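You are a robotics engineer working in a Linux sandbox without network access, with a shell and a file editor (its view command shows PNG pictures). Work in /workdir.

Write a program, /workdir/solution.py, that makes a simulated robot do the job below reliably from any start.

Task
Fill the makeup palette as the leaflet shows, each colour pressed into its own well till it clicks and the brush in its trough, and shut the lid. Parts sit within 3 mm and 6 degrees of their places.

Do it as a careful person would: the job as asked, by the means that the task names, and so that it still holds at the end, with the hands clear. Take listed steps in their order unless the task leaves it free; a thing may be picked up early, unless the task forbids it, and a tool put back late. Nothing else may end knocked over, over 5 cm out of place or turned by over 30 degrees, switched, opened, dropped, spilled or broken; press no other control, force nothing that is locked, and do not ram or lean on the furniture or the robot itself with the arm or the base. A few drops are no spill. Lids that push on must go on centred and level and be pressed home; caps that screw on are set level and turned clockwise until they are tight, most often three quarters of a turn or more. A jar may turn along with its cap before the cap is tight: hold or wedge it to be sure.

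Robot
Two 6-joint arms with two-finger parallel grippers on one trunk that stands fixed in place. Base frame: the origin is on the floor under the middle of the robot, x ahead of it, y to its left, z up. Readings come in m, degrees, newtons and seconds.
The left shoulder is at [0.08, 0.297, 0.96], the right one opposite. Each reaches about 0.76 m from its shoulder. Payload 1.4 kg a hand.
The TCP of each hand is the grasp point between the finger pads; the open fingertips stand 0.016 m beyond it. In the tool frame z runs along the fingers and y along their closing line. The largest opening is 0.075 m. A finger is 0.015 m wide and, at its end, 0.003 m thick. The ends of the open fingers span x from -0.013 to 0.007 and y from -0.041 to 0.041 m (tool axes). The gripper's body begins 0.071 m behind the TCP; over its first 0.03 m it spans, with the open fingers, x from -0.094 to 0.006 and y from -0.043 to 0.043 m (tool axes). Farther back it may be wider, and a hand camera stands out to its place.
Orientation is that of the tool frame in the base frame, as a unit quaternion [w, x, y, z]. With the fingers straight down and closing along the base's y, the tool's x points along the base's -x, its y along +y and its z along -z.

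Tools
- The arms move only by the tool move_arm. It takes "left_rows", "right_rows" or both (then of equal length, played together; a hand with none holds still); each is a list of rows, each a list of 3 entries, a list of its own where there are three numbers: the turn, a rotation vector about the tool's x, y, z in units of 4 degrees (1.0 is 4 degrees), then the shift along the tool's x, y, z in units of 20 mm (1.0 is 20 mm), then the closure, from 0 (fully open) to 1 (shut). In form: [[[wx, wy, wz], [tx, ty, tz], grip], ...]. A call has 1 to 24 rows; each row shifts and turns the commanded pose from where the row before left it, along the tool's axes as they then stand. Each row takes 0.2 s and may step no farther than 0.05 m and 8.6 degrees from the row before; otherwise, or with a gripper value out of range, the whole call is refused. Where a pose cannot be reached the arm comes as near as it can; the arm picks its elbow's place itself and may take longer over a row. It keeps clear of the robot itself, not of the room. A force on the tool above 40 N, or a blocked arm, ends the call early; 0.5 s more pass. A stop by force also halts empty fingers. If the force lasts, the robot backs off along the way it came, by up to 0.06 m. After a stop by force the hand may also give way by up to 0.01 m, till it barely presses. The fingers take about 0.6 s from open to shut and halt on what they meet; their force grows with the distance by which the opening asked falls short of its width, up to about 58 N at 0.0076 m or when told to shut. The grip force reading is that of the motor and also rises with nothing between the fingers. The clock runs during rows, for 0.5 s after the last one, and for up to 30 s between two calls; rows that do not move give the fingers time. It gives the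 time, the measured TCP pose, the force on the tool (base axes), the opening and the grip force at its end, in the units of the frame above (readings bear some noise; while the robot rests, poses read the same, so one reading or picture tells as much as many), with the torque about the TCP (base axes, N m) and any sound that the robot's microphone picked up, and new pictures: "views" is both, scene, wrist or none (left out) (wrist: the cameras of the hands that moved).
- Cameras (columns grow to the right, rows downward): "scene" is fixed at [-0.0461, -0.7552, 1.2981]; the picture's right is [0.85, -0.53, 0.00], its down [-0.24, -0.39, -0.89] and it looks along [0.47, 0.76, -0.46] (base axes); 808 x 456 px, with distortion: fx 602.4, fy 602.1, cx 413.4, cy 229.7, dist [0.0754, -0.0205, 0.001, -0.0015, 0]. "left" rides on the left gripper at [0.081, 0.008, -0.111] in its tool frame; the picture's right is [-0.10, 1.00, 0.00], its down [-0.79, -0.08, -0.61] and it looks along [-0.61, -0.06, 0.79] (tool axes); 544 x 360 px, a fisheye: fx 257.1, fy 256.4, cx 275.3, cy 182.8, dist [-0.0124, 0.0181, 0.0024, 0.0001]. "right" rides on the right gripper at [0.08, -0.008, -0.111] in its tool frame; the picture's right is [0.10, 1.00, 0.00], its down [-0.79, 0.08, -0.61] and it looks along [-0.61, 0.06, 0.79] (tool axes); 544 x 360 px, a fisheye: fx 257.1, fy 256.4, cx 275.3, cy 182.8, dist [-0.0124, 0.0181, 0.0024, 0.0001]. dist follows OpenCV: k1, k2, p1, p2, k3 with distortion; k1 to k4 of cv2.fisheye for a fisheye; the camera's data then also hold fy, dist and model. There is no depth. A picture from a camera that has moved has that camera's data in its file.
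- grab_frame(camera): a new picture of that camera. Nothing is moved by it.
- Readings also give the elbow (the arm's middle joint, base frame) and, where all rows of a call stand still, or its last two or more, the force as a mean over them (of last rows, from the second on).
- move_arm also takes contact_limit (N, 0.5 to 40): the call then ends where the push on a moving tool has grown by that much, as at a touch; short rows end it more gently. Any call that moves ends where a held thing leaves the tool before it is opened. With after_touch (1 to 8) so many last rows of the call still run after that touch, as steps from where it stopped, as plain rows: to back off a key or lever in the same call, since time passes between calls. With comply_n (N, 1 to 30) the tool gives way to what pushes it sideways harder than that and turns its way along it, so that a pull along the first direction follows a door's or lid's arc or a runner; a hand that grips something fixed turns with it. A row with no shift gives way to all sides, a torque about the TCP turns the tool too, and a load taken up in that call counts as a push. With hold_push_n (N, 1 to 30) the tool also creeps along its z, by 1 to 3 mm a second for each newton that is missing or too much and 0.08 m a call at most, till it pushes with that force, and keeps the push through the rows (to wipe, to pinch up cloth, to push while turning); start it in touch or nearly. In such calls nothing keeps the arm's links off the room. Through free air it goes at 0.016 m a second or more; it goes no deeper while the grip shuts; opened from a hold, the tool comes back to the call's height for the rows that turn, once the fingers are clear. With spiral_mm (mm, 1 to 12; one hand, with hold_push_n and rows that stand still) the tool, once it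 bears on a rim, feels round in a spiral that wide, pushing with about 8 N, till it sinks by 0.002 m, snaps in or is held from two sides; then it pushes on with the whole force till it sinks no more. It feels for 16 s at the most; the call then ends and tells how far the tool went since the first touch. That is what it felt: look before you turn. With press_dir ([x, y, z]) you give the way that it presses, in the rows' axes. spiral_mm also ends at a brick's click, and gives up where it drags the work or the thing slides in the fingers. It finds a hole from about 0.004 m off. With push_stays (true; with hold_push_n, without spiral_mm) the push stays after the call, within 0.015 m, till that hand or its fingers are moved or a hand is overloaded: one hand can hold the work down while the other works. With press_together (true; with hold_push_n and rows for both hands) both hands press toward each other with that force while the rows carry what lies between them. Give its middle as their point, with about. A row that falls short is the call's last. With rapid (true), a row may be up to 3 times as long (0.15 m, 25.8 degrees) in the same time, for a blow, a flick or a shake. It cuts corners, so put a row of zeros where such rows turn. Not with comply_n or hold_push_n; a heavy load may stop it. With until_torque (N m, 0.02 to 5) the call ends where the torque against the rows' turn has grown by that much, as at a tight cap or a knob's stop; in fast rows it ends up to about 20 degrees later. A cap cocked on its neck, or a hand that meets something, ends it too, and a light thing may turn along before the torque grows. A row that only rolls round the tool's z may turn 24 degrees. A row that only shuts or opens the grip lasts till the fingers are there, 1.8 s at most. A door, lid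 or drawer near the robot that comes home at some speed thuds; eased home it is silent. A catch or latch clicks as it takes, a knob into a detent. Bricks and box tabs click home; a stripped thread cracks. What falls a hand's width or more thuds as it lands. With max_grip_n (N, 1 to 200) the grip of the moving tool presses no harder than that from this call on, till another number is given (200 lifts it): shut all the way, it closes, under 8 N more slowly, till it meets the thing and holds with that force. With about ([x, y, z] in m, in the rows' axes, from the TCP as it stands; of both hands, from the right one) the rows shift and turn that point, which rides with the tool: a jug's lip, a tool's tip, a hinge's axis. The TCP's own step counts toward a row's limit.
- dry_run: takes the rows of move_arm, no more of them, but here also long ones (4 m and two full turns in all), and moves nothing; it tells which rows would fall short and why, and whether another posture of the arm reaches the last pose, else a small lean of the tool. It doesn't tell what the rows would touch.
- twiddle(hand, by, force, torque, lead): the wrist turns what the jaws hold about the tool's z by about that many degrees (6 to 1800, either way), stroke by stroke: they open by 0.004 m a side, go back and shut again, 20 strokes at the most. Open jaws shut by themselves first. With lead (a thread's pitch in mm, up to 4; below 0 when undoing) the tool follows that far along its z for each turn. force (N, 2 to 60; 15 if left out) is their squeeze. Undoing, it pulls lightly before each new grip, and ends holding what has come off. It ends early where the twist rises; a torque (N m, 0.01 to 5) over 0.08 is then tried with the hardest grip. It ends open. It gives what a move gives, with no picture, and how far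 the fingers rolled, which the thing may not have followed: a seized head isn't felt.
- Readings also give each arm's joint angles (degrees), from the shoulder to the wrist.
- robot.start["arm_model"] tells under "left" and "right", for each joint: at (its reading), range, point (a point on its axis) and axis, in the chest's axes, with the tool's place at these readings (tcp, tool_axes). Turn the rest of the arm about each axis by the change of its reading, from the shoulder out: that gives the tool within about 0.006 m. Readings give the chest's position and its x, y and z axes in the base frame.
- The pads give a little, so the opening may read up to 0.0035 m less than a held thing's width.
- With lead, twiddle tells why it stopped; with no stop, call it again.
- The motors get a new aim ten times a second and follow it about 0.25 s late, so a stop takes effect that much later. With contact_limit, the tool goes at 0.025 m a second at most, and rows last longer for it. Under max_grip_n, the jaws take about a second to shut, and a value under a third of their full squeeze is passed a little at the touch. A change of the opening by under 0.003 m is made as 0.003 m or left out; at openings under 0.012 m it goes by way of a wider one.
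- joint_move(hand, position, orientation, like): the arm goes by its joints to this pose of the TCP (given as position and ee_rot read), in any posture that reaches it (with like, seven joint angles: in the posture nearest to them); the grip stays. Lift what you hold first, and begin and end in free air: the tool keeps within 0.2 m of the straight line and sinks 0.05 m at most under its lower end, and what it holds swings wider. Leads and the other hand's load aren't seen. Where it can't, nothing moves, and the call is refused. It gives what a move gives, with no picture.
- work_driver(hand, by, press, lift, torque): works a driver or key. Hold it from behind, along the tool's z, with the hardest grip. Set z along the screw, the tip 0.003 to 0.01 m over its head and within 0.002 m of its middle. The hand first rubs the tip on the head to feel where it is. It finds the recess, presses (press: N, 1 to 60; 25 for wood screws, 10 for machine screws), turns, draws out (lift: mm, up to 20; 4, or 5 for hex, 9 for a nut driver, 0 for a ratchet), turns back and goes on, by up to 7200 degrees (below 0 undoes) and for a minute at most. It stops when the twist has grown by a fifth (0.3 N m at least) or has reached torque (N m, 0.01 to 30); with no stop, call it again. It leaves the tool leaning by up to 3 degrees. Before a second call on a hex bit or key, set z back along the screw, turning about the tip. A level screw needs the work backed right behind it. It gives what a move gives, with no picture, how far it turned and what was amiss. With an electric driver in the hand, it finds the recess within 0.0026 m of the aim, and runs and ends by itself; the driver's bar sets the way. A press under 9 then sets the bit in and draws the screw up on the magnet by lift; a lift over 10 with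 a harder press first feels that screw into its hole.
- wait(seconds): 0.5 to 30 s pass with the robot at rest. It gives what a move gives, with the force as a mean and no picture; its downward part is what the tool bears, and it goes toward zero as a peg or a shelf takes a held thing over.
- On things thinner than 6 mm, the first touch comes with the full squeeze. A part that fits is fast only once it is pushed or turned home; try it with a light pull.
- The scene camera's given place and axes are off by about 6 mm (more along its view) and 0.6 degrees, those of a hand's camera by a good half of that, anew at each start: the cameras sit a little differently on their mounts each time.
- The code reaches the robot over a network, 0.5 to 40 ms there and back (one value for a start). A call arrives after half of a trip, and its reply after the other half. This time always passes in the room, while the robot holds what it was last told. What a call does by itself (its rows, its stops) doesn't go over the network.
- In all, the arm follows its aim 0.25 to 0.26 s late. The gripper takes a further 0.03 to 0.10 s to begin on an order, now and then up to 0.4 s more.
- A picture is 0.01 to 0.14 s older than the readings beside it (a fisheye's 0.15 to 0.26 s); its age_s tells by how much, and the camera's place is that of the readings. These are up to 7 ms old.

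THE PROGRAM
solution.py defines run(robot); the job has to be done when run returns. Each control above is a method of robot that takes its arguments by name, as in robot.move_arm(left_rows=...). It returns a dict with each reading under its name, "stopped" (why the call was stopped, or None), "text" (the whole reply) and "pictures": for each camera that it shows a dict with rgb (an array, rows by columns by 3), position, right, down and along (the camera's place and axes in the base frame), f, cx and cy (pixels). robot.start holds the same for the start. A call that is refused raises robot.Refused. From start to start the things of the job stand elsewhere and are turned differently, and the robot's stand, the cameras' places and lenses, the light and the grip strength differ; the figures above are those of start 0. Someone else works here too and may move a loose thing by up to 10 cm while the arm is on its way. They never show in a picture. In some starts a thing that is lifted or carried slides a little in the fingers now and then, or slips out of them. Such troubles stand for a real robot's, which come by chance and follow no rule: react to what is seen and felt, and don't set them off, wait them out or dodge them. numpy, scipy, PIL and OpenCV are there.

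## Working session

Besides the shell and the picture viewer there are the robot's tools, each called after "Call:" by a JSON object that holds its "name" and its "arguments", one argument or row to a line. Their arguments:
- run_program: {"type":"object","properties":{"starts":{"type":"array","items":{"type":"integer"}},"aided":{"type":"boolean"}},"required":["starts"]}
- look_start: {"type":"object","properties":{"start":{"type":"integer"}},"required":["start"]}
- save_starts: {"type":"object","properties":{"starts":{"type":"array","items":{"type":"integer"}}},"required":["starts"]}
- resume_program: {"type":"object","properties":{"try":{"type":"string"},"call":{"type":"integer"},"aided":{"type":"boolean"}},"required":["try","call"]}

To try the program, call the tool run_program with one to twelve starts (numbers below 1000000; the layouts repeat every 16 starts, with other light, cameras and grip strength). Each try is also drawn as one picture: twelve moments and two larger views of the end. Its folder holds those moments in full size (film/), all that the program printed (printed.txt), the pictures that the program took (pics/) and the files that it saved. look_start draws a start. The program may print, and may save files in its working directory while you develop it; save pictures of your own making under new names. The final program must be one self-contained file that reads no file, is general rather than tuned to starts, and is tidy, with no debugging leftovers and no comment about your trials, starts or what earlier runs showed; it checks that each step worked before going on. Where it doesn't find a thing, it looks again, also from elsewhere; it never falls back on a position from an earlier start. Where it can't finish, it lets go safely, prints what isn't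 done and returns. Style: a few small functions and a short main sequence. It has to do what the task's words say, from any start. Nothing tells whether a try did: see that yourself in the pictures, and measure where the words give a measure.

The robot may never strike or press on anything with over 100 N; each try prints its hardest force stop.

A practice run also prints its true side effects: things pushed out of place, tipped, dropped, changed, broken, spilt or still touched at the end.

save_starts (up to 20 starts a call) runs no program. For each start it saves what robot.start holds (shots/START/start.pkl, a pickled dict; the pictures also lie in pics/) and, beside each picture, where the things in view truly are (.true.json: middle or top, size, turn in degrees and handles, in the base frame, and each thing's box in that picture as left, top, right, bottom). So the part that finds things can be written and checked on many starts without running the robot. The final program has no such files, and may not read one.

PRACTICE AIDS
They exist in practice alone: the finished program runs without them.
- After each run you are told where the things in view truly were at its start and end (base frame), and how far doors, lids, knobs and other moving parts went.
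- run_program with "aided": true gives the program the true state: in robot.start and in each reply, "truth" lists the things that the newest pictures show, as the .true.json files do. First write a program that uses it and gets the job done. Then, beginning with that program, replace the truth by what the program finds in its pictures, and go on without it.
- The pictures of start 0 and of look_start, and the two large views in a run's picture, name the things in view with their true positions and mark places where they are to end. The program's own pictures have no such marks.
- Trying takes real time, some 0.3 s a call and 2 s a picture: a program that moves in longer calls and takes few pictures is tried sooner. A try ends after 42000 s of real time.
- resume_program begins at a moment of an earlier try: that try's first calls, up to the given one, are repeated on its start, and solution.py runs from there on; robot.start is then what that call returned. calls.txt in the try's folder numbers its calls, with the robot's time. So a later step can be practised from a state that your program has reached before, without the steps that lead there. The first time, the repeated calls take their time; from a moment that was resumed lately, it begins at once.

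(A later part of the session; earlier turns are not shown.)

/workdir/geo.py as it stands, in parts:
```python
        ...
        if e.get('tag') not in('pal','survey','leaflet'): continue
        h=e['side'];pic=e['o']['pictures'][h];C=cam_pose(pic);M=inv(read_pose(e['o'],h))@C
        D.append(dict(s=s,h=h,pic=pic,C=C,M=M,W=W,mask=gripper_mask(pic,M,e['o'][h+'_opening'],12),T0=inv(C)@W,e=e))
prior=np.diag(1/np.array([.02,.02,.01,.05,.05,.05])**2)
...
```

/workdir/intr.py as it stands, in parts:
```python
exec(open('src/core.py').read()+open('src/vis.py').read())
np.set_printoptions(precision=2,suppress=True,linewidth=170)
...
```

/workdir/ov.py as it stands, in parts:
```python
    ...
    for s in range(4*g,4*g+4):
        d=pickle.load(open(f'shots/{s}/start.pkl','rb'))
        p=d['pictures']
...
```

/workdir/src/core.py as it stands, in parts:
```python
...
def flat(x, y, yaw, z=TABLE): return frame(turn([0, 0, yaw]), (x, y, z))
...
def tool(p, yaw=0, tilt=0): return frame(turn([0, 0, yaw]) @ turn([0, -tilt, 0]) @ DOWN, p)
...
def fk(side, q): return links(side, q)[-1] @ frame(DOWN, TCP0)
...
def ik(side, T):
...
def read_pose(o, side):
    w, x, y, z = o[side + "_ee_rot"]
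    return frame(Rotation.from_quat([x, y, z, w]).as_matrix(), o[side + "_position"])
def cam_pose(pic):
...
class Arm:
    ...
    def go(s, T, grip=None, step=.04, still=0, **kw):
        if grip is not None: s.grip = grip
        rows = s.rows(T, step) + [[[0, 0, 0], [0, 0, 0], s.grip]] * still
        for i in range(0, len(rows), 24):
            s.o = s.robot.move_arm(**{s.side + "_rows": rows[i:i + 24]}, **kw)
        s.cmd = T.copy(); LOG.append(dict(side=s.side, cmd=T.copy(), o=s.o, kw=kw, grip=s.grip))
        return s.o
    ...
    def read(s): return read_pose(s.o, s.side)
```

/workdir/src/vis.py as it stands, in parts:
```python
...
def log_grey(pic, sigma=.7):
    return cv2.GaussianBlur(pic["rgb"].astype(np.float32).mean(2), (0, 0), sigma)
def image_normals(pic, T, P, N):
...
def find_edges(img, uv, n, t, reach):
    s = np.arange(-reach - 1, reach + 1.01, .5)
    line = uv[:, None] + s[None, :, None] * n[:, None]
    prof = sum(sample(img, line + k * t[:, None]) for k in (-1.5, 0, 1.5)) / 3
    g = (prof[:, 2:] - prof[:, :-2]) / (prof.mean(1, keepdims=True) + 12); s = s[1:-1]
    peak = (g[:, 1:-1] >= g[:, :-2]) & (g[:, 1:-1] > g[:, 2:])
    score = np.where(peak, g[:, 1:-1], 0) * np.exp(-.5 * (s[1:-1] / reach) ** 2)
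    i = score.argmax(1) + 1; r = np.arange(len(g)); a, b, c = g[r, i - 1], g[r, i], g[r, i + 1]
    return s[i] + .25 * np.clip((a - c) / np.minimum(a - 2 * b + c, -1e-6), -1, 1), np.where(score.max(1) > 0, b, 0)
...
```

```bash
cd /workdir; python3 - <<'E'
s=open('src/vis.py').read()
s=s.replace('return cv2.GaussianBlur(pic["rgb"].astype(np.float32).mean(2), (0, 0), sigma)','return cv2.GaussianBlur(((pic["rgb"].astype(np.float32) + 12) ** 2.2).mean(2), (0, 0), sigma)')
s=s.replace('(prof.mean(1, keepdims=True) + 12)','(prof.mean(1, keepdims=True) * 2.2)')
open('src/vis.py','w').write(s)
E
python3 geo.py | tail -1; python3 intr.py | cut -c1-110 | head -8; python3 cal.py | grep -v dq | grep ' 2 1'
python3 - <<'E'
exec(open('/workdir/src/core.py').read())
np.set_printoptions(precision=2,suppress=True,linewidth=170)
import matplotlib; matplotlib.use('Agg'); import matplotlib.pyplot as plt
fig,ax=plt.subplots(2,3,figsize=(13,6))
for s,c in zip((16,17,18,19,20,22),'rgbcmk'):
    d=pickle.load(open(f'/workdir/runs/004_start{s}/log.pkl','rb'))
    for h,mk in (('left','o'),('right','x')):
        prev=None
        for e in d['log']:
            if e['side']!=h: continue
            q=ik(h,read_pose(e['o'],h));qc=ik(h,e['cmd'])
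            if prev is not None and q is not None:
                for j in range(6): ax.flat[j].plot(np.clip(np.degrees(qc[j]-prev[j]),-20,20),np.degrees(q[j]-qc[j]),c+mk,ms=3)
            prev=q
for j in range(6): ax.flat[j].grid();ax.flat[j].set_title('J%d'%(j+1))
plt.tight_layout();plt.savefig('/workdir/v/a.png',dpi=80)
E
```

```text
103 126 0.9812334386386847 {'y1': -0.07, 'y2': -44.74, 'sq': 14.81, 'rd': 16.5, 'tx': 94.02, 'tw': 7.62, 'tl': 57.09, 'ty': -1.01, 'hx': 119.01, 'hy': 71.52}
16 l 9 [-0.79 -0.43 -0.27 -3.23 -0.    1.    0.43 -0.26  0.03  0.19] rms 0.23
16 r 9 [ 0.33 -0.   -0.27 -0.28 -0.    1.24  0.5  -0.46  0.01  0.18] rms 0.24
17 l 10 [ 0.28 -0.01  2.62 -0.71 -0.    1.05  0.54 -0.39  0.07  0.22] rms 0.24
17 r 9 [ 0.14 -0.18  4.44 -2.79  0.    0.51  0.36 -0.15  0.11  0.19] rms 0.23
18 l 10 [-0.74 -0.34  1.01 -4.61  0.    1.01  0.32 -0.25  0.02  0.19] rms 0.25
18 r 9 [-0.13 -0.17 -0.29 -0.79 -0.    0.76  0.09 -0.19  0.04  0.17] rms 0.25
19 l 8 [-1.05 -1.12 -1.36  9.97  0.    0.41 -0.19  0.05  0.02  0.04] rms 0.29
19 r 6 [-0.37  0.21  1.21  2.46 -0.    0.69  0.08 -0.12  0.03  0.13] rms 0.21
16 2 18 chi2/n 11.81 rms mm [0.76 0.91 1.36] deg [0.47 0.47 0.21]
17 2 19 chi2/n 5.98 rms mm [0.8  0.48 0.69] deg [0.23 0.29 0.13]
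18 2 19 chi2/n 10.01 rms mm [0.95 0.94 1.29] deg [0.39 0.35 0.2 ]
19 2 14 chi2/n 2.44 rms mm [0.65 0.39 0.89] deg [0.2  0.22 0.19]
20 2 18 chi2/n 11.12 rms mm [0.8  0.62 0.9 ] deg [0.41 0.26 0.16]
22 2 13 chi2/n 4.92 rms mm [0.46 0.51 0.6 ] deg [0.42 0.29 0.17]Traceback (most recent call last):
  File "<stdin>", line 3, in <module>
ModuleNotFoundError: No module named 'matplotlib'
```

```bash
cd /workdir; python3 - <<'E'
s=open('src/vis.py').read()
s=s.replace('return cv2.GaussianBlur(((pic["rgb"].astype(np.float32) + 12) ** 2.2).mean(2), (0, 0), sigma)','return cv2.GaussianBlur(pic["rgb"].astype(np.float32).mean(2), (0, 0), sigma)')
s=s.replace('(prof.mean(1, keepdims=True) * 2.2)','(prof.mean(1, keepdims=True) + 12)')
open('src/vis.py','w').write(s)
E
python3 - <<'E'
exec(open('/workdir/src/core.py').read())
np.set_printoptions(precision=2,suppress=True,linewidth=170)
for s in (16,17,18,19,20,22):
    d=pickle.load(open(f'/workdir/runs/004_start{s}/log.pkl','rb'))
    for h,mk in (('left','o'),('right','x')):
        prev=None;X=[];Y=[]
        for e in d['log']:
            if e['side']!=h: continue
            q=ik(h,read_pose(e['o'],h));qc=ik(h,e['cmd'])
            if prev is not None and q is not None: X.append(qc-prev);Y.append(q-qc)
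            prev=q
        X=np.degrees(X);Y=np.degrees(Y)
        print(s,h[0],' | '.join('%5.2f(%.2f) %5.2f(%.2f)'%(Y[X[:,j]>2,j].mean(),Y[X[:,j]>2,j].std(),Y[X[:,j]<-2,j].mean(),Y[X[:,j]<-2,j].std()) for j in range(6)))
E
```

```text
16 l -0.23(0.15)  0.18(0.09) | -0.42(0.21)  0.50(0.25) | -0.78(0.37)  0.16(0.55) | -0.13(0.32)  0.58(0.25) | -0.30(0.29)  0.20(0.20) | -0.36(0.12)  0.26(0.17)
16 r -0.35(0.28)  0.28(0.17) | -0.67(0.21)  0.18(0.60) | -0.24(0.58)  0.59(0.45) | -0.26(0.37)  0.19(0.38) | -0.40(0.08)  0.54(0.11) | -0.58(0.16)  0.57(0.24)
17 l  0.00(0.32)  0.41(0.19) | -0.87(0.47)  0.61(0.16) | -0.67(0.45)  1.00(0.62) | -0.72(0.37)  0.47(0.11) | -0.62(0.12)  0.39(0.26) | -0.69(0.16)  0.19(0.36)
17 r -0.14(0.18)  0.36(0.18) | -0.46(0.73)  0.68(0.30) | -0.67(0.33)  0.45(0.64) | -0.23(0.36)  0.67(0.06) | -0.58(0.15)  0.40(0.12) | -0.76(0.16)  0.26(0.12)
18 l -0.15(0.05)  0.10(0.13) | -0.50(0.30)  0.91(0.10) | -0.96(0.36)  0.50(0.66) | -0.30(0.48)  0.79(0.38) | -0.49(0.18)  0.51(0.27) | -0.26(0.32)  0.30(0.14)
18 r -0.18(0.22)  0.35(0.16) | -0.88(0.31)  0.58(0.47) | -0.46(0.27)  0.72(0.51) | -0.68(0.16)  0.32(0.41) | -0.39(0.15)  0.44(0.17) | -0.40(0.21)  0.54(0.25)
19 l -0.41(0.22)  0.15(0.08) | -0.82(0.23)  0.66(0.23) | -0.44(0.41)  0.50(0.58) | -0.44(0.30)  0.46(0.17) | -0.50(0.14)  0.45(0.09) | -0.28(0.18)  0.53(0.31)
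19 r -0.37(0.13)  0.13(0.16) | -0.77(0.41)  0.07(0.61) |  0.05(0.90)  0.74(0.53) | -0.54(0.28)  0.37(0.35) | -0.26(0.12)  0.46(0.07) | -0.38(0.06)  0.47(0.07)
20 l  0.09(0.25)  0.17(0.22) | -0.79(0.14)  0.52(0.27) | -0.25(0.37)  0.63(0.48) | -0.42(0.27)  0.44(0.08) | -0.28(0.36)  0.34(0.09) | -0.20(0.29)  0.28(0.33)
20 r -0.19(0.24)  0.38(0.14) | -0.49(0.29)  0.48(0.30) | -0.57(0.29)  0.35(0.52) | -0.28(0.29)  0.05(0.27) | -0.53(0.10)  0.52(0.14) | -0.56(0.18)  0.37(0.33)
22 l -0.29(0.10)  0.27(0.21) | -0.81(0.38)  0.63(0.20) | -0.66(0.11)  0.76(0.87) | -0.54(0.44)  0.60(0.41) | -0.50(0.14)  0.37(0.25) | -0.23(0.22)  0.24(0.13)
22 r -0.26(0.08)  0.36(0.20) | -0.59(0.17)  0.60(0.19) | -0.51(0.40)  0.17(0.37) | -0.10(0.31)  0.48(0.43) | -0.44(0.11)  0.36(0.14) | -0.47(0.28)  0.33(0.17)
```

```bash
cd /workdir
cat > src/exp.py <<'E'
def run(robot):
    np.set_printoptions(precision=2,suppress=True,linewidth=170)
    a=Arm(robot,"right");T=tool((.44,-.12,.82),.2,.25)
    a.go(tool((.40,-.15,.93),.2,.25));a.go(T,still=2);q0=ik("right",T);d=0
    for st in [.15]*12+[-.15]*22+[.5]*5+[-1.]*3+[0,0]:
        d+=st;a.go(fk("right",q0+np.radians(d)*np.array([1,1,-1,1,1,1])))
        print('%5.2f'%d,np.degrees(ik("right",a.read)-q0)*[1,1,-1,1,1,1],a.o['right_contact_force'])
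    for amp in (1.5,2.5):
      for tgt in (0,.3,-.2):
        rows=[]
        for k in range(14):
            Tk=fk("right",q0+np.radians(tgt+amp*(-1)**k*(1-k/13))*np.array([.4,1,-1,.7,.7,.7]));rows+=a.rows(Tk);a.cmd=Tk
        a.o=robot.move_arm(right_rows=rows)
        print('dither',amp,tgt,np.degrees(ik("right",a.read)-ik("right",a.cmd)),(a.read-a.cmd)[:3,3]*1000,a.o['right_contact_force'])
E
cat src/core.py src/exp.py > solution.py
```

```text
(no output)
```

Call:
{"name": "run_program", "arguments": {
  "starts": [16]
}}

```text
start 16: the program ran to its end; ended at 56 s after 52 calls; force stops 0; side effects: none; picture: runs/005_start16/film.png
truly, at the start (base frame, m): makeup palette middle [0.466, 0.014, 0.746], turned -89.0 degrees; palette brush middle [0.523, -0.289, 0.746], turned -85.0 degrees; eye shadow pan middle [0.306, 0.136, 0.746], turned 91.0 degrees; eye shadow pan middle [0.356, -0.075, 0.746], turned -134.0 degrees; eye shadow pan middle [0.364, 0.197, 0.746], turned 163.0 degrees; eye shadow pan middle [0.454, 0.21, 0.746], turned 171.0 degrees; eye shadow pan middle [0.332, 0.384, 0.746], turned 87.0 degrees; eye shadow pan middle [0.447, 0.315, 0.746], turned 110.0 degrees; eye shadow pan middle [0.396, 0.249, 0.746], turned -3.0 degrees; eye shadow pan middle [0.478, 0.415, 0.746], turned 37.0 degrees; blush pan middle [0.401, -0.203, 0.746], turned -2.0 degrees; blush pan middle [0.349, 0.042, 0.746], turned -143.0 degrees; blush pan middle [0.394, -0.29, 0.746], turned -48.0 degrees; blush pan middle [0.569, -0.188, 0.746], turned -78.0 degrees; door lever middle [0.139, 0.622, 1.021], turned to -0.0 degrees (shut 0.0, open 40.0); palette lid middle [0.585, 0.017, 0.814], turned to 118.0 degrees (shut 0.0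, open 118.0)
truly, at the end (base frame, m): makeup palette middle [0.466, 0.014, 0.746], turned -89.0 degrees; palette brush middle [0.523, -0.289, 0.746], turned -85.0 degrees; eye shadow pan middle [0.306, 0.136, 0.746], turned 91.0 degrees; eye shadow pan middle [0.356, -0.075, 0.746], turned -134.0 degrees; eye shadow pan middle [0.364, 0.197, 0.746], turned 163.0 degrees; eye shadow pan middle [0.454, 0.21, 0.746], turned 171.0 degrees; eye shadow pan middle [0.332, 0.384, 0.746], turned 87.0 degrees; eye shadow pan middle [0.447, 0.315, 0.746], turned 110.0 degrees; eye shadow pan middle [0.396, 0.249, 0.746], turned -3.0 degrees; eye shadow pan middle [0.478, 0.415, 0.746], turned 37.0 degrees; blush pan middle [0.401, -0.203, 0.746], turned -2.0 degrees; blush pan middle [0.349, 0.042, 0.746], turned -143.0 degrees; blush pan middle [0.394, -0.29, 0.746], turned -48.0 degrees; blush pan middle [0.569, -0.188, 0.746], turned -78.0 degrees; door lever middle [0.139, 0.622, 1.021], turned to -0.0 degrees (shut 0.0, open 40.0); palette lid middle [0.585, 0.017, 0.814], turned to 118.0 degrees (shut 0.0, open 118.0)
truly, parts that move: door lever turns from 0 (shut) to 40 (open) degrees: -0 at the start, -0 to -0 on the way, -0 at the end; palette lid turns from 0 (shut) to 118 (open) degrees: 118 at the start, 118 to 118 on the way, 118 at the end
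1.38 1.39 0.98] [-4.2, -2.9, 0.0]
 1.80 [1.67 1.06 1.51 1.74 1.57 1.23] [2.0, 0.9, 0.2]
 1.65 [1.63 1.14 1.63 1.88 1.62 1.26] [-1.6, -0.8, 1.3]
 1.50 [1.55 1.1  1.6  1.79 1.58 1.23] [-1.6, -0.2, 0.5]
 1.35 [1.39 1.06 1.53 1.64 1.57 1.27] [3.1, 1.9, 0.7]
 1.20 [1.35 1.1  1.58 1.69 1.46 1.21] [1.2, 0.7, -0.3]
 1.05 [1.31 1.04 1.01 0.96 1.39 1.27] [-1.5, -0.1, 1.1]
 0.90 [1.17 0.98 0.93 0.83 1.35 1.07] [3.6, 3.5, 0.9]
 0.75 [0.87 1.13 1.09 0.98 1.3  1.02] [3.4, 2.4, 1.0]
 0.60 [0.8  1.07 0.99 0.99 1.19 0.87] [3.3, 2.0, -1.1]
 0.45 [0.77 1.08 0.69 0.6  0.66 0.73] [4.5, 2.8, -0.5]
 0.30 [0.58 1.02 0.5  0.48 0.69 0.8 ] [4.4, 3.0, 0.0]
 0.15 [0.5  1.02 0.54 0.58 0.47 0.67] [4.3, 2.6, -2.5]
-0.00 [0.22 0.84 0.13 0.25 0.44 0.49] [5.0, 2.4, -1.9]
-0.15 [ 0.15  0.6  -0.15  0.11  0.41  0.45] [4.1, 2.5, -0.7]
-0.30 [-0.01  0.41 -0.38 -0.15  0.34  0.39] [4.3, 2.2, -1.7]
-0.45 [-0.32  0.39 -0.27 -0.13  0.28 -0.09] [3.0, 1.0, -0.9]
-0.60 [-0.3   0.41 -0.17 -0.05 -0.45 -0.13] [4.9, 1.9, -0.8]
-0.75 [-0.36  0.4  -0.2  -0.07 -0.45 -0.19] [4.3, 1.5, -1.7]
-0.90 [-0.63  0.01 -0.52 -0.49 -0.78 -0.67] [-2.1, -0.8, -1.1]
-1.05 [-0.71 -0.17 -0.84 -0.85 -0.85 -0.69] [-0.7, 0.8, -0.9]
-1.20 [-0.92 -0.29 -0.94 -1.09 -0.81 -0.82] [3.9, 1.5, -0.4]
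-1.35 [-1.11 -0.5  -1.08 -1.04 -0.78 -0.75] [4.5, 2.6, -0.2]
-1.50 [-1.29 -0.71 -1.2  -1.17 -0.84 -0.78] [2.9, 2.4, -2.2]
-1.00 [-0.99 -0.63 -1.15 -0.97 -0.81 -0.86] [0.7, 0.1, -0.2]
-0.50 [-0.77 -0.63 -0.96 -0.52 -0.49 -0.79] [-0.4, -1.5, -0.2]
 0.00 [-0.12 -0.65 -0.53 -0.01 -0.3  -0.65] [-6.3, -2.3, -0.5]
 0.50 [ 0.3  -0.43 -0.39  0.14  0.07  0.03] [-4.5, -2.9, 1.2]
 1.00 [0.73 0.12 0.13 0.62 0.73 0.42] [-8.9, -4.8, 0.5]
 0.00 [0.34 0.05 0.11 0.36 0.54 0.27] [0.8, 1.2, 0.6]
-1.00 [-0.89 -0.01 -0.67 -0.62 -0.45 -0.33] [4.3, 2.4, -1.9]
-2.00 [-1.76 -0.88 -1.29 -1.58 -1.55 -1.59] [3.1, 2.0, -0.7]
-2.00 [-1.77 -0.91 -1.33 -1.6  -1.55 -1.58] [4.3, 2.9, -0.5]
-2.00 [-1.77 -0.91 -1.33 -1.6  -1.55 -1.58] [4.3, 2.0, -1.0]
dither 1.5 0 [ 0.16  0.06  0.12  0.16  0.04 -0.06] [-2.   0.5 -1. ] [3.7, 1.8, 0.3]
dither 1.5 0.3 [-0.05  0.16  0.12 -0.12  0.14  0.12] [-0.59 -0.28 -1.62] [0.1, -0.3, -0.5]
dither 1.5 -0.2 [ 0.13  0.45 -0.33  0.45 -0.03 -0.03] [-1.27  0.36 -1.89] [-0.9, -0.2, -1.2]
dither 2.5 0 [-0.03  0.1  -0.08  0.15 -0.13 -0.08] [-0.1 -0.6 -0.4] [1.2, 0.1, -0.2]
dither 2.5 0.3 [ 0.05  0.04  0.16  0.16 -0.07 -0.08] [-1.69 -0.58 -1.02] [-3.5, -1.4, 0.1]
dither 2.5 -0.2 [-0.13  0.22 -0.05  0.14  0.03  0.  ] [-0.37 -1.14 -1.39] [-4.0, -1.2, -1.5]
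```

```bash
cd /workdir; cat $(ls -d runs/* | tail -1)/printed.txt
```

```text
 0.15 [-0.2  -0.45 -0.35  0.25  0.32  0.39] [0.5, -0.7, 0.7]
 0.30 [-0.01 -0.4  -0.33  0.22  0.29  0.31] [-2.6, -1.4, 1.0]
 0.45 [ 0.15 -0.18 -0.08  0.44  0.46  0.36] [-4.6, -2.7, 0.9]
 0.60 [0.31 0.23 0.63 0.84 0.47 0.31] [1.1, -0.4, -0.4]
 0.75 [0.48 0.21 0.56 0.76 0.58 0.47] [-1.6, -2.1, 1.0]
 0.90 [0.66 0.23 0.52 0.67 0.66 0.39] [-2.6, -2.9, 0.9]
 1.05 [0.73 0.22 0.59 0.82 0.83 0.66] [-3.9, -1.8, 1.0]
 1.20 [0.84 0.39 0.76 1.18 1.18 0.6 ] [-4.6, -3.6, 0.1]
 1.35 [1.1  0.62 1.02 1.37 1.09 0.69] [-4.4, -3.3, 0.6]
 1.50 [1.27 0.78 1.05 1.45 1.18 0.98] [-8.0, -5.1, 0.3]
 1.65 [1.37 0.72 1.   1.38 1.39 0.98] [-4.2, -2.9, 0.0]
 1.80 [1.67 1.06 1.51 1.74 1.57 1.23] [2.0, 0.9, 0.2]
 1.65 [1.63 1.14 1.63 1.88 1.62 1.26] [-1.6, -0.8, 1.3]
 1.50 [1.55 1.1  1.6  1.79 1.58 1.23] [-1.6, -0.2, 0.5]
 1.35 [1.39 1.06 1.53 1.64 1.57 1.27] [3.1, 1.9, 0.7]
 1.20 [1.35 1.1  1.58 1.69 1.46 1.21] [1.2, 0.7, -0.3]
 1.05 [1.31 1.04 1.01 0.96 1.39 1.27] [-1.5, -0.1, 1.1]
 0.90 [1.17 0.98 0.93 0.83 1.35 1.07] [3.6, 3.5, 0.9]
 0.75 [0.87 1.13 1.09 0.98 1.3  1.02] [3.4, 2.4, 1.0]
 0.60 [0.8  1.07 0.99 0.99 1.19 0.87] [3.3, 2.0, -1.1]
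 0.45 [0.77 1.08 0.69 0.6  0.66 0.73] [4.5, 2.8, -0.5]
 0.30 [0.58 1.02 0.5  0.48 0.69 0.8 ] [4.4, 3.0, 0.0]
 0.15 [0.5  1.02 0.54 0.58 0.47 0.67] [4.3, 2.6, -2.5]
-0.00 [0.22 0.84 0.13 0.25 0.44 0.49] [5.0, 2.4, -1.9]
-0.15 [ 0.15  0.6  -0.15  0.11  0.41  0.45] [4.1, 2.5, -0.7]
-0.30 [-0.01  0.41 -0.38 -0.15  0.34  0.39] [4.3, 2.2, -1.7]
-0.45 [-0.32  0.39 -0.27 -0.13  0.28 -0.09] [3.0, 1.0, -0.9]
-0.60 [-0.3   0.41 -0.17 -0.05 -0.45 -0.13] [4.9, 1.9, -0.8]
-0.75 [-0.36  0.4  -0.2  -0.07 -0.45 -0.19] [4.3, 1.5, -1.7]
-0.90 [-0.63  0.01 -0.52 -0.49 -0.78 -0.67] [-2.1, -0.8, -1.1]
-1.05 [-0.71 -0.17 -0.84 -0.85 -0.85 -0.69] [-0.7, 0.8, -0.9]
-1.20 [-0.92 -0.29 -0.94 -1.09 -0.81 -0.82] [3.9, 1.5, -0.4]
-1.35 [-1.11 -0.5  -1.08 -1.04 -0.78 -0.75] [4.5, 2.6, -0.2]
-1.50 [-1.29 -0.71 -1.2  -1.17 -0.84 -0.78] [2.9, 2.4, -2.2]
-1.00 [-0.99 -0.63 -1.15 -0.97 -0.81 -0.86] [0.7, 0.1, -0.2]
-0.50 [-0.77 -0.63 -0.96 -0.52 -0.49 -0.79] [-0.4, -1.5, -0.2]
 0.00 [-0.12 -0.65 -0.53 -0.01 -0.3  -0.65] [-6.3, -2.3, -0.5]
 0.50 [ 0.3  -0.43 -0.39  0.14  0.07  0.03] [-4.5, -2.9, 1.2]
 1.00 [0.73 0.12 0.13 0.62 0.73 0.42] [-8.9, -4.8, 0.5]
 0.00 [0.34 0.05 0.11 0.36 0.54 0.27] [0.8, 1.2, 0.6]
-1.00 [-0.89 -0.01 -0.67 -0.62 -0.45 -0.33] [4.3, 2.4, -1.9]
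-2.00 [-1.76 -0.88 -1.29 -1.58 -1.55 -1.59] [3.1, 2.0, -0.7]
-2.00 [-1.77 -0.91 -1.33 -1.6  -1.55 -1.58] [4.3, 2.9, -0.5]
-2.00 [-1.77 -0.91 -1.33 -1.6  -1.55 -1.58] [4.3, 2.0, -1.0]
dither 1.5 0 [ 0.16  0.06  0.12  0.16  0.04 -0.06] [-2.   0.5 -1. ] [3.7, 1.8, 0.3]
dither 1.5 0.3 [-0.05  0.16  0.12 -0.12  0.14  0.12] [-0.59 -0.28 -1.62] [0.1, -0.3, -0.5]
dither 1.5 -0.2 [ 0.13  0.45 -0.33  0.45 -0.03 -0.03] [-1.27  0.36 -1.89] [-0.9, -0.2, -1.2]
dither 2.5 0 [-0.03  0.1  -0.08  0.15 -0.13 -0.08] [-0.1 -0.6 -0.4] [1.2, 0.1, -0.2]
dither 2.5 0.3 [ 0.05  0.04  0.16  0.16 -0.07 -0.08] [-1.69 -0.58 -1.02] [-3.5, -1.4, 0.1]
dither 2.5 -0.2 [-0.13  0.22 -0.05  0.14  0.03  0.  ] [-0.37 -1.14 -1.39] [-4.0, -1.2, -1.5]
```

```bash
cd /workdir
mv src/core.py src/old_core.py; mv src/vis.py src/old_vis.py
cat > src/a_geometry.py <<'E'
"""Fill a makeup palette as its leaflet shows, then shut the lid."""
import itertools

import cv2
import numpy as np
from scipy.optimize import linear_sum_assignment
from scipy.spatial.transform import Rotation

rad = np.radians

# ---------------------------------------------------------------- frames

def turn(v):
    return Rotation.from_rotvec(v).as_matrix()


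def rotvec(R):
    return Rotation.from_matrix(R).as_rotvec()


def frame(R=np.eye(3), p=(0, 0, 0)):
    """4x4 pose; stacks of rotations or positions give a stack of poses."""
    R, p = np.asarray(R, float), np.asarray(p, float)
    T = np.zeros(np.broadcast_shapes(R.shape[:-2], p.shape[:-1]) + (4, 4))
    T[..., :3, :3], T[..., :3, 3], T[..., 3, 3] = R, p, 1
    return T


def shift(x=0.0, y=0.0, z=0.0):
    return frame(p=(x, y, z))


def spin(axis, angle):
    """Pose(s) turned about the x, y or z axis (0, 1, 2)."""
    angle = np.asarray(angle, float)
    T = np.tile(np.eye(4), angle.shape + (1, 1))
    i, j = (axis + 1) % 3, (axis + 2) % 3
    T[..., i, i] = T[..., j, j] = np.cos(angle)
    T[..., j, i], T[..., i, j] = np.sin(angle), -np.sin(angle)
    return T


def inv(T):
    R = np.swapaxes(T[..., :3, :3], -1, -2)
    return frame(R, -(R @ T[..., :3, 3:])[..., 0])


def apply(T, P):
    P = np.asarray(P, float)
    if T.ndim == 2:
        return P @ T[:3, :3].T + T[:3, 3]
    return P @ np.swapaxes(T[..., :3, :3], -1, -2) + T[..., None, :3, 3]


def nudge(T, d):
    return T @ frame(turn(d[3:]), d[:3])


def between(A, B):
    """Shift and turn from pose A to pose B, in A's axes."""
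    D = inv(A) @ B
    return np.r_[D[:3, 3], rotvec(D[:3, :3])]


def blend(A, B, f):
    d = between(A, B)
    return nudge(A, f * d)


def unit(v):
    return v / (np.linalg.norm(v, axis=-1, keepdims=True) + 1e-12)


def wrap(angle, period=2 * np.pi):
    return (angle + period / 2) % period - period / 2


def heading(T):
    return np.arctan2(T[..., 1, 0], T[..., 0, 0])


def gap(A, B):
    """Distance between two poses as seen from above."""
    return np.linalg.norm(A[..., :2, 3] - B[..., :2, 3], axis=-1)


TABLE = 0.74
DOWN = np.diag([-1.0, 1, -1, 1])


def lying(x, y, yaw, z=TABLE):
    return shift(x, y, z) @ spin(2, yaw)


def levelled(T, z=TABLE):
    return lying(T[0, 3], T[1, 3], heading(T), z)


def pointing(yaw, tilt):
    """Tool axes with the fingers down, leaning by tilt toward the heading yaw."""
    return spin(2, yaw) @ spin(1, -np.asarray(tilt)) @ DOWN


# ---------------------------------------------------------------- the arms' kinematics

SIDES = ("left", "right")
SHOULDER = {"left": np.array([0.06, 0.3, 0.96]), "right": np.array([0.06, -0.3, 0.96])}
JOINT_AXES = (2, 1, 1, 1, 0, 2)
JOINT_STEPS = np.array([[0, 0, 0], [0.02, 0, 0], [0, 0, 0.264], [0.245, 0, 0.06], [0, 0, -0.074], [0, 0, 0]])
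WRIST_TO_TOOL = shift(-0.044, 0, -0.1663) @ DOWN
JOINT_LOW, JOINT_HIGH = rad([-100, -80, -60, -172, -78, -112]), rad([100, 112, 80, -4, 78, 112])


def links(side, q):
    """Frames of the six joints and of the tool."""
    T, out = frame(p=SHOULDER[side]), []
    for j, (axis, step) in enumerate(zip(JOINT_AXES, JOINT_STEPS)):
        T = T @ frame(p=step) @ spin(axis, q[..., j])
        out.append(T)
    return out + [T @ WRIST_TO_TOOL]


def forward(side, q):
    return links(side, q)[-1]


def inverse(side, T):
    """Joint angles for the tool pose(s); out of reach, the elbow comes out straight."""
    W = T @ inv(WRIST_TO_TOOL)
    w = W[..., :3, 3] - SHOULDER[side]
    swing = np.arctan2(w[..., 1], w[..., 0])
    R = spin(2, -swing) @ W
    pitch = np.arctan2(R[..., 0, 2], R[..., 2, 2])
    r = np.hypot(w[..., 0], w[..., 1]) + 0.074 * np.sin(pitch) - 0.02
    h = w[..., 2] + 0.074 * np.cos(pitch)
    upper, fore = 0.264, np.hypot(0.245, 0.06)
    bend = np.arccos(np.clip((r * r + h * h - upper ** 2 - fore ** 2) / (2 * upper * fore), -1, 1))
    lift = np.arctan2(r, h) - np.arctan2(fore * np.sin(bend), upper + fore * np.cos(bend))
    elbow = bend - np.arctan2(0.245, 0.06)
    return np.stack([swing, lift, elbow, pitch - lift - elbow, -np.arcsin(np.clip(R[..., 1, 2], -1, 1)),
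                     np.arctan2(R[..., 1, 0], R[..., 1, 1])], -1)


def joint_room(q):
    """Angle left to the nearest end of a joint's range; below 0 the pose is out of reach."""
    return np.minimum(q - JOINT_LOW, JOINT_HIGH - q).min(-1)


def read_pose(reply, side):
    w, x, y, z = reply[side + "_ee_rot"]
    return frame(Rotation.from_quat([x, y, z, w]).as_matrix(), reply[side + "_position"])


E
cat > src/b_pictures.py <<'E'
# ---------------------------------------------------------------- pictures

def camera_pose(pic):
    axes = np.array([pic["right"], pic["down"], pic["along"]], float).T
    return frame(Rotation.from_matrix(axes).as_matrix(), pic["position"])


def finger_corners(opening):
    """Corners of each of the two fingers in the tool frame."""
    slices = ((0.016, (-0.002, 0.007), 0.003), (-0.01, (-0.022, 0.007), 0.011), (-0.061, (-0.092, 0.007), 0.025))
    one = np.array([[x, opening / 2 + y, z] for z, xs, thick in slices for x in xs for y in (0, thick)])
    return one, one * [1, -1, 1]


class View:
    """A hand camera's picture, with the poses of camera and tool in the base frame."""

    def __init__(self, pic, tool, mount, opening):
        self.pic, self.opening = pic, opening
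        self.rgb = cv2.GaussianBlur(pic["rgb"].astype(np.float32), (0, 0), 0.7)
        self.grey = self.rgb.mean(2)
        self.place(tool, mount)

    def place(self, tool, mount):
        self.tool, self.camera = tool, tool @ mount
        self.to_camera, self.eye = inv(self.camera), self.camera[:3, 3]
        v, u = np.indices(self.grey.shape)
        self.lens = np.hypot(u - self.pic["cx"], v - self.pic["cy"]) < 1.05 * self.pic["f"]
        body = list(itertools.product((0.008, -0.09), (-0.046, 0.046), (-0.06, -0.13)))
        parts = [apply(tool, P) for P in (*finger_corners(self.opening), body)]
        self.open = self.lens & ~self.cover(parts, 4)

    def project(self, P):
        C = apply(self.to_camera, P)
        r = np.hypot(C[..., 0], C[..., 1]) + 1e-12
        angle = np.arctan2(r, C[..., 2])
        scale = angle * np.polyval(np.r_[self.pic["dist"][::-1], 1], angle ** 2) / r
        return C[..., :2] * scale[..., None] * [self.pic["f"], self.pic["fy"]] + [self.pic["cx"], self.pic["cy"]]

    def cover(self, bodies, margin=0):
        """Mask of the pixels that convex bodies, given by their corners, take up."""
        mask = np.zeros(self.grey.shape, np.uint8)
        for P in bodies:
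            hull = cv2.convexHull(np.clip(self.project(P), -2000, 2000).astype(np.float32))
            cv2.fillConvexPoly(mask, np.round(hull).astype(np.int32), 1)
        return cv2.dilate(mask, cv2.getStructuringElement(cv2.MORPH_ELLIPSE, (2 * margin + 1,) * 2)) > 0


def sample(image, uv):
    flat = uv.reshape(-1, 2).astype(np.float32)
    grid = np.pad(flat, ((0, -len(flat) % 512), (0, 0))).reshape(-1, 512, 2)
    values = cv2.remap(image, grid, None, cv2.INTER_LINEAR, borderMode=cv2.BORDER_REPLICATE)
    return values.reshape((-1,) + image.shape[2:])[:len(flat)].reshape(uv.shape[:-1] + image.shape[2:])


def within(mask, uv):
    u, v = np.round(uv[..., 0]).astype(int), np.round(uv[..., 1]).astype(int)
    h, w = mask.shape
    return (u > 1) & (u < w - 2) & (v > 1) & (v < h - 2) & mask[v.clip(0, h - 1), u.clip(0, w - 1)]


def edge(a, b, outward, count):
    """Rows of (point, direction, outward normal) along a straight edge."""
    a, b = np.array(a, float), np.array(b, float)
    P = a + ((np.arange(count) + 0.5) / count)[:, None] * (b - a)
    return np.hstack([P, np.tile(unit(b - a), (count, 1)), np.tile(outward, (count, 1))])


def rectangle(hx, hy, z, nx, ny, trim=0.0015):
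    return np.vstack([edge((s * hx, trim - hy, z), (s * hx, hy - trim, z), (s, 0, 0), ny) for s in (1, -1)] +
                     [edge((trim - hx, s * hy, z), (hx - trim, s * hy, z), (0, s, 0), nx) for s in (1, -1)])


def circle(radius, z, count):
    a = (np.arange(count) + 0.5) * 2 * np.pi / count
    c, s, o = np.cos(a), np.sin(a), np.zeros(count)
    return np.c_[radius * c, radius * s, o + z, -s, c, o, c, s, o]


def facing(edges, eye):
    return ((eye - edges[:, :3]) * edges[:, 6:9]).sum(1) > 0


def edges_in_picture(view, T, edges):
    """Pixels, outward normals and tangents of a model's edges at the pose T."""
    uv, along, out = (view.project(apply(T, edges[:, :3] + 1e-4 * d)) for d in (0, edges[:, 3:6], edges[:, 6:9]))
    tangent = unit(along - uv)
    normal = tangent[..., ::-1] * [1, -1]
    return uv, normal * np.sign(((out - uv) * normal).sum(-1, keepdims=True)), tangent


def nearest_steps(image, uv, normal, tangent, reach):
    """Offset and contrast of the clearest step near each pixel: to lighter in a grey image, any in a colour one."""
    s = np.arange(-reach - 1, reach + 1.01, 0.5)
    line = uv[:, None] + s[None, :, None] * normal[:, None]
    profile = sum(sample(image, line + k * tangent[:, None]) for k in (-1.2, 0, 1.2)) / 3
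    step = (profile[:, 2:] - profile[:, :-2]) / (profile.mean(1, keepdims=True) + 12)
    step = np.sqrt((step ** 2).mean(2)) if image.ndim == 3 else step
    peak = (step[:, 1:-1] >= step[:, :-2]) & (step[:, 1:-1] > step[:, 2:])
    score = np.where(peak, step[:, 1:-1], 0) * np.exp(-0.5 * (s[2:-2] / reach) ** 2)
    i = score.argmax(1) + 1
    a, b, c = (step[np.arange(len(i)), i + k] for k in (-1, 0, 1))
    offset = s[i + 1] + 0.25 * np.clip((a - c) / np.minimum(a - 2 * b + c, -1e-6), -1, 1)
    return offset, np.where(score.max(1) > 0, b, 0)


class Fit:
    """Pose of an edge model in a view. model(eye, reach) gives its edges; spread is the doubt about the start."""

    def __init__(self, view, image, mask, model, start, spread, reaches):
        prior = np.diag((0.5 / np.asarray(spread)) ** 2)
        self.view, self.pose = view, start
        for reach in reaches:
            edges = model(apply(inv(self.pose), view.eye), reach)
            uv, normal, tangent = edges_in_picture(view, self.pose, edges)
            seen = within(mask, uv)
            offset, contrast = nearest_steps(image, uv, normal, tangent, reach)
            found, trust = uv + offset[:, None] * normal, seen * np.clip(contrast / 0.04, 0, 1) ** 2
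            for k in range(3):
                poses = self.pose @ SMALL_MOVES
                pixels = view.project(apply(poses, edges[:, :3]))
                miss = ((found - pixels[0]) * normal).sum(1)
                J = ((pixels[1:] - pixels[0]) * normal).sum(2) / 1e-5
                weighted = J * trust / (1 + (miss * (1.5 + k) / reach) ** 2)
                self.information = weighted @ J.T
                pull = weighted @ miss - prior @ between(start, self.pose)
                self.pose = nudge(self.pose, np.linalg.solve(self.information + prior, pull))
        self.edges, self.seen, self.contrast = edges, seen, contrast
        self.matched = seen & (trust > 0.25) & (np.abs(miss) < 1)
        self.quality = self.matched.sum() / max(seen.sum(), 1)


SMALL_MOVES = np.array([np.eye(4)] + [nudge(np.eye(4), 1e-5 * d) for d in np.eye(6)])

E
cat > dev.py <<'E'
import glob,pickle,json,time
exec(''.join(open(f).read() for f in sorted(glob.glob('/workdir/src/[a-y]_*.py'))))
np.set_printoptions(precision=2,suppress=True,linewidth=170)
def draw(view,T,edges,ok=None,img=None,sc=1):
    uv=view.project(apply(T,edges[:,:3]))
    for i,u in enumerate(uv):
        cv2.circle(img,tuple(np.round((u+.5)*sc-.5).astype(int).tolist()),0 if sc<2 else 1,(0,255,0) if ok is None or ok[i] else (0,0,255),-1)
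def bgr(view,sc=1,gain=None):
    a=view.pic['rgb'][:,:,::-1].astype(np.float32);a=a*(gain or 170/np.percentile(a,80))
    return cv2.resize(np.clip(a,0,255).astype(np.uint8),None,fx=sc,fy=sc,interpolation=cv2.INTER_CUBIC)
E
cat > fing.py <<'E'
from dev import *
V=[]
for s in range(16):
    d=pickle.load(open(f'shots/{s}/start.pkl','rb'))
    for h in SIDES:
        pic=d['pictures'][h];V.append(View(pic,np.eye(4),inv(read_pose(d,h))@camera_pose(pic),d[h+'_opening']))
def fe(w,g):
    out=[]
    for s in (1,-1):
        out+=[edge((.007,s*(w/2+g[0]),.013),(.007,s*(w/2+g[1]),-.006),(0,s,0),12),
              edge((g[2],s*(w/2+g[7]),.012),(g[3],s*(w/2+g[7]),-.02),(0,-s,0),14),
              edge((.007,s*(w/2+g[4]),-.025),(.007,s*(w/2+g[5]),-.05),(0,s,0),12),
              edge((.007,s*(w/2+.0005),g[6]),(.007,s*(w/2+.002),g[6]),(0,0,1),2)]
    return np.vstack(out)
g=np.array([.003,.008,-.004,-.028,.016,.023,.016,0])
for rnd in range(6):
    F=[Fit(v,v.grey,v.lens,lambda e,r:fe(v.opening,g),np.eye(4),[.004]*3+[.006]*3,(12,8,5,3,2)) for v in V]
    A=np.eye(8)*1e3;b=np.zeros(8)
    for f,v in zip(F,V):
        if f.quality<.3: continue
        E0=fe(v.opening,g);uv,n,t=edges_in_picture(v,f.pose,E0);o,c=nearest_steps(v.grey,uv,n,t,4);w=np.clip(c/.1,0,1)/(1+(o/1.)**2)
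        Jg=np.stack([((v.project(apply(f.pose,fe(v.opening,g+e*1e-5)[:,:3]))-uv)*n).sum(1)/1e-5 for e in np.eye(8)],1)
        Jp=(((v.project(apply(f.pose@SMALL_MOVES,E0[:,:3]))[1:]-uv)*n).sum(2)/1e-5).T
        Pr=np.diag((.5/np.array([.004]*3+[.006]*3))**2);d0=between(np.eye(4),f.pose)
        Hpp=(Jp.T*w)@Jp+Pr;Hgp=(Jg.T*w)@Jp;K=Hgp@np.linalg.inv(Hpp)
        A+=(Jg.T*w)@Jg-K@Hgp.T;b+=(Jg.T*w)@o-K@((Jp.T*w)@o-Pr@d0)
    A[7,7]+=1e12
    g=g+np.linalg.solve(A,b);M=np.array([between(np.eye(4),f.pose) for f in F if f.quality>.5])
    print(g*1000,len(M),np.mean([f.quality for f in F]).round(2),'mean',M.mean(0)[:3]*1000,'sd',M.std(0)[:3]*1000,np.degrees(M.std(0)[3:]))
print([round(f.quality,2) for f in F].__repr__().replace('np.float64',''))
ims=[]
for i in (0,1,9,28):
    a=bgr(V[i],2);draw(V[i],F[i].pose,F[i].edges,F[i].matched,a,2);ims.append(a[270:560,200:900])
cv2.imwrite('v/a.png',np.vstack([np.hstack(ims[:2]),np.hstack(ims[2:])]))
E
python3 fing.py
```

```text
[  1.86   5.42  -7.29 -30.75  12.41  21.89  12.36  -0.  ] 28 0.65 mean [-2.75 -0.46  1.42] sd [2.89 1.99 3.77] [0.31 0.29 0.21]
[  2.17   5.71  -9.01 -31.84  12.09  22.43  13.6   -0.  ] 32 0.81 mean [-0.67 -0.54  1.47] sd [2.75 2.36 3.61] [0.48 0.4  0.31]
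[  2.06   5.52  -9.47 -31.72  11.82  22.23  13.23  -0.  ] 32 0.83 mean [-0.51 -0.56 -0.08] sd [2.82 2.38 3.56] [0.47 0.4  0.28]
[  2.02   5.48  -9.67 -31.79  11.72  22.13  13.13  -0.  ] 32 0.83 mean [-0.4  -0.56  0.06] sd [2.91 2.38 3.67] [0.36 0.3  0.23]
[  1.97   5.45  -9.79 -31.86  11.71  22.16  13.11  -0.  ] 32 0.83 mean [-0.32 -0.56  0.08] sd [2.9  2.38 3.73] [0.47 0.41 0.27]
[  1.99   5.45  -9.68 -31.74  11.67  22.07  13.02  -0.  ] 32 0.84 mean [-0.24 -0.57 -0.14] sd [2.85 2.38 3.54] [0.33 0.28 0.22]
[(0.75), (1.0), (0.82), (0.86), (0.88), (0.76), (0.75), (0.95), (0.75), (0.82), (0.91), (0.96), (0.74), (0.71), (0.89), (0.9), (0.79), (0.84), (0.76), (0.96), (0.95), (0.82), (0.84), (0.72), (0.79), (0.76), (0.88), (1.0), (0.79), (0.99), (0.66), (0.79)]
```

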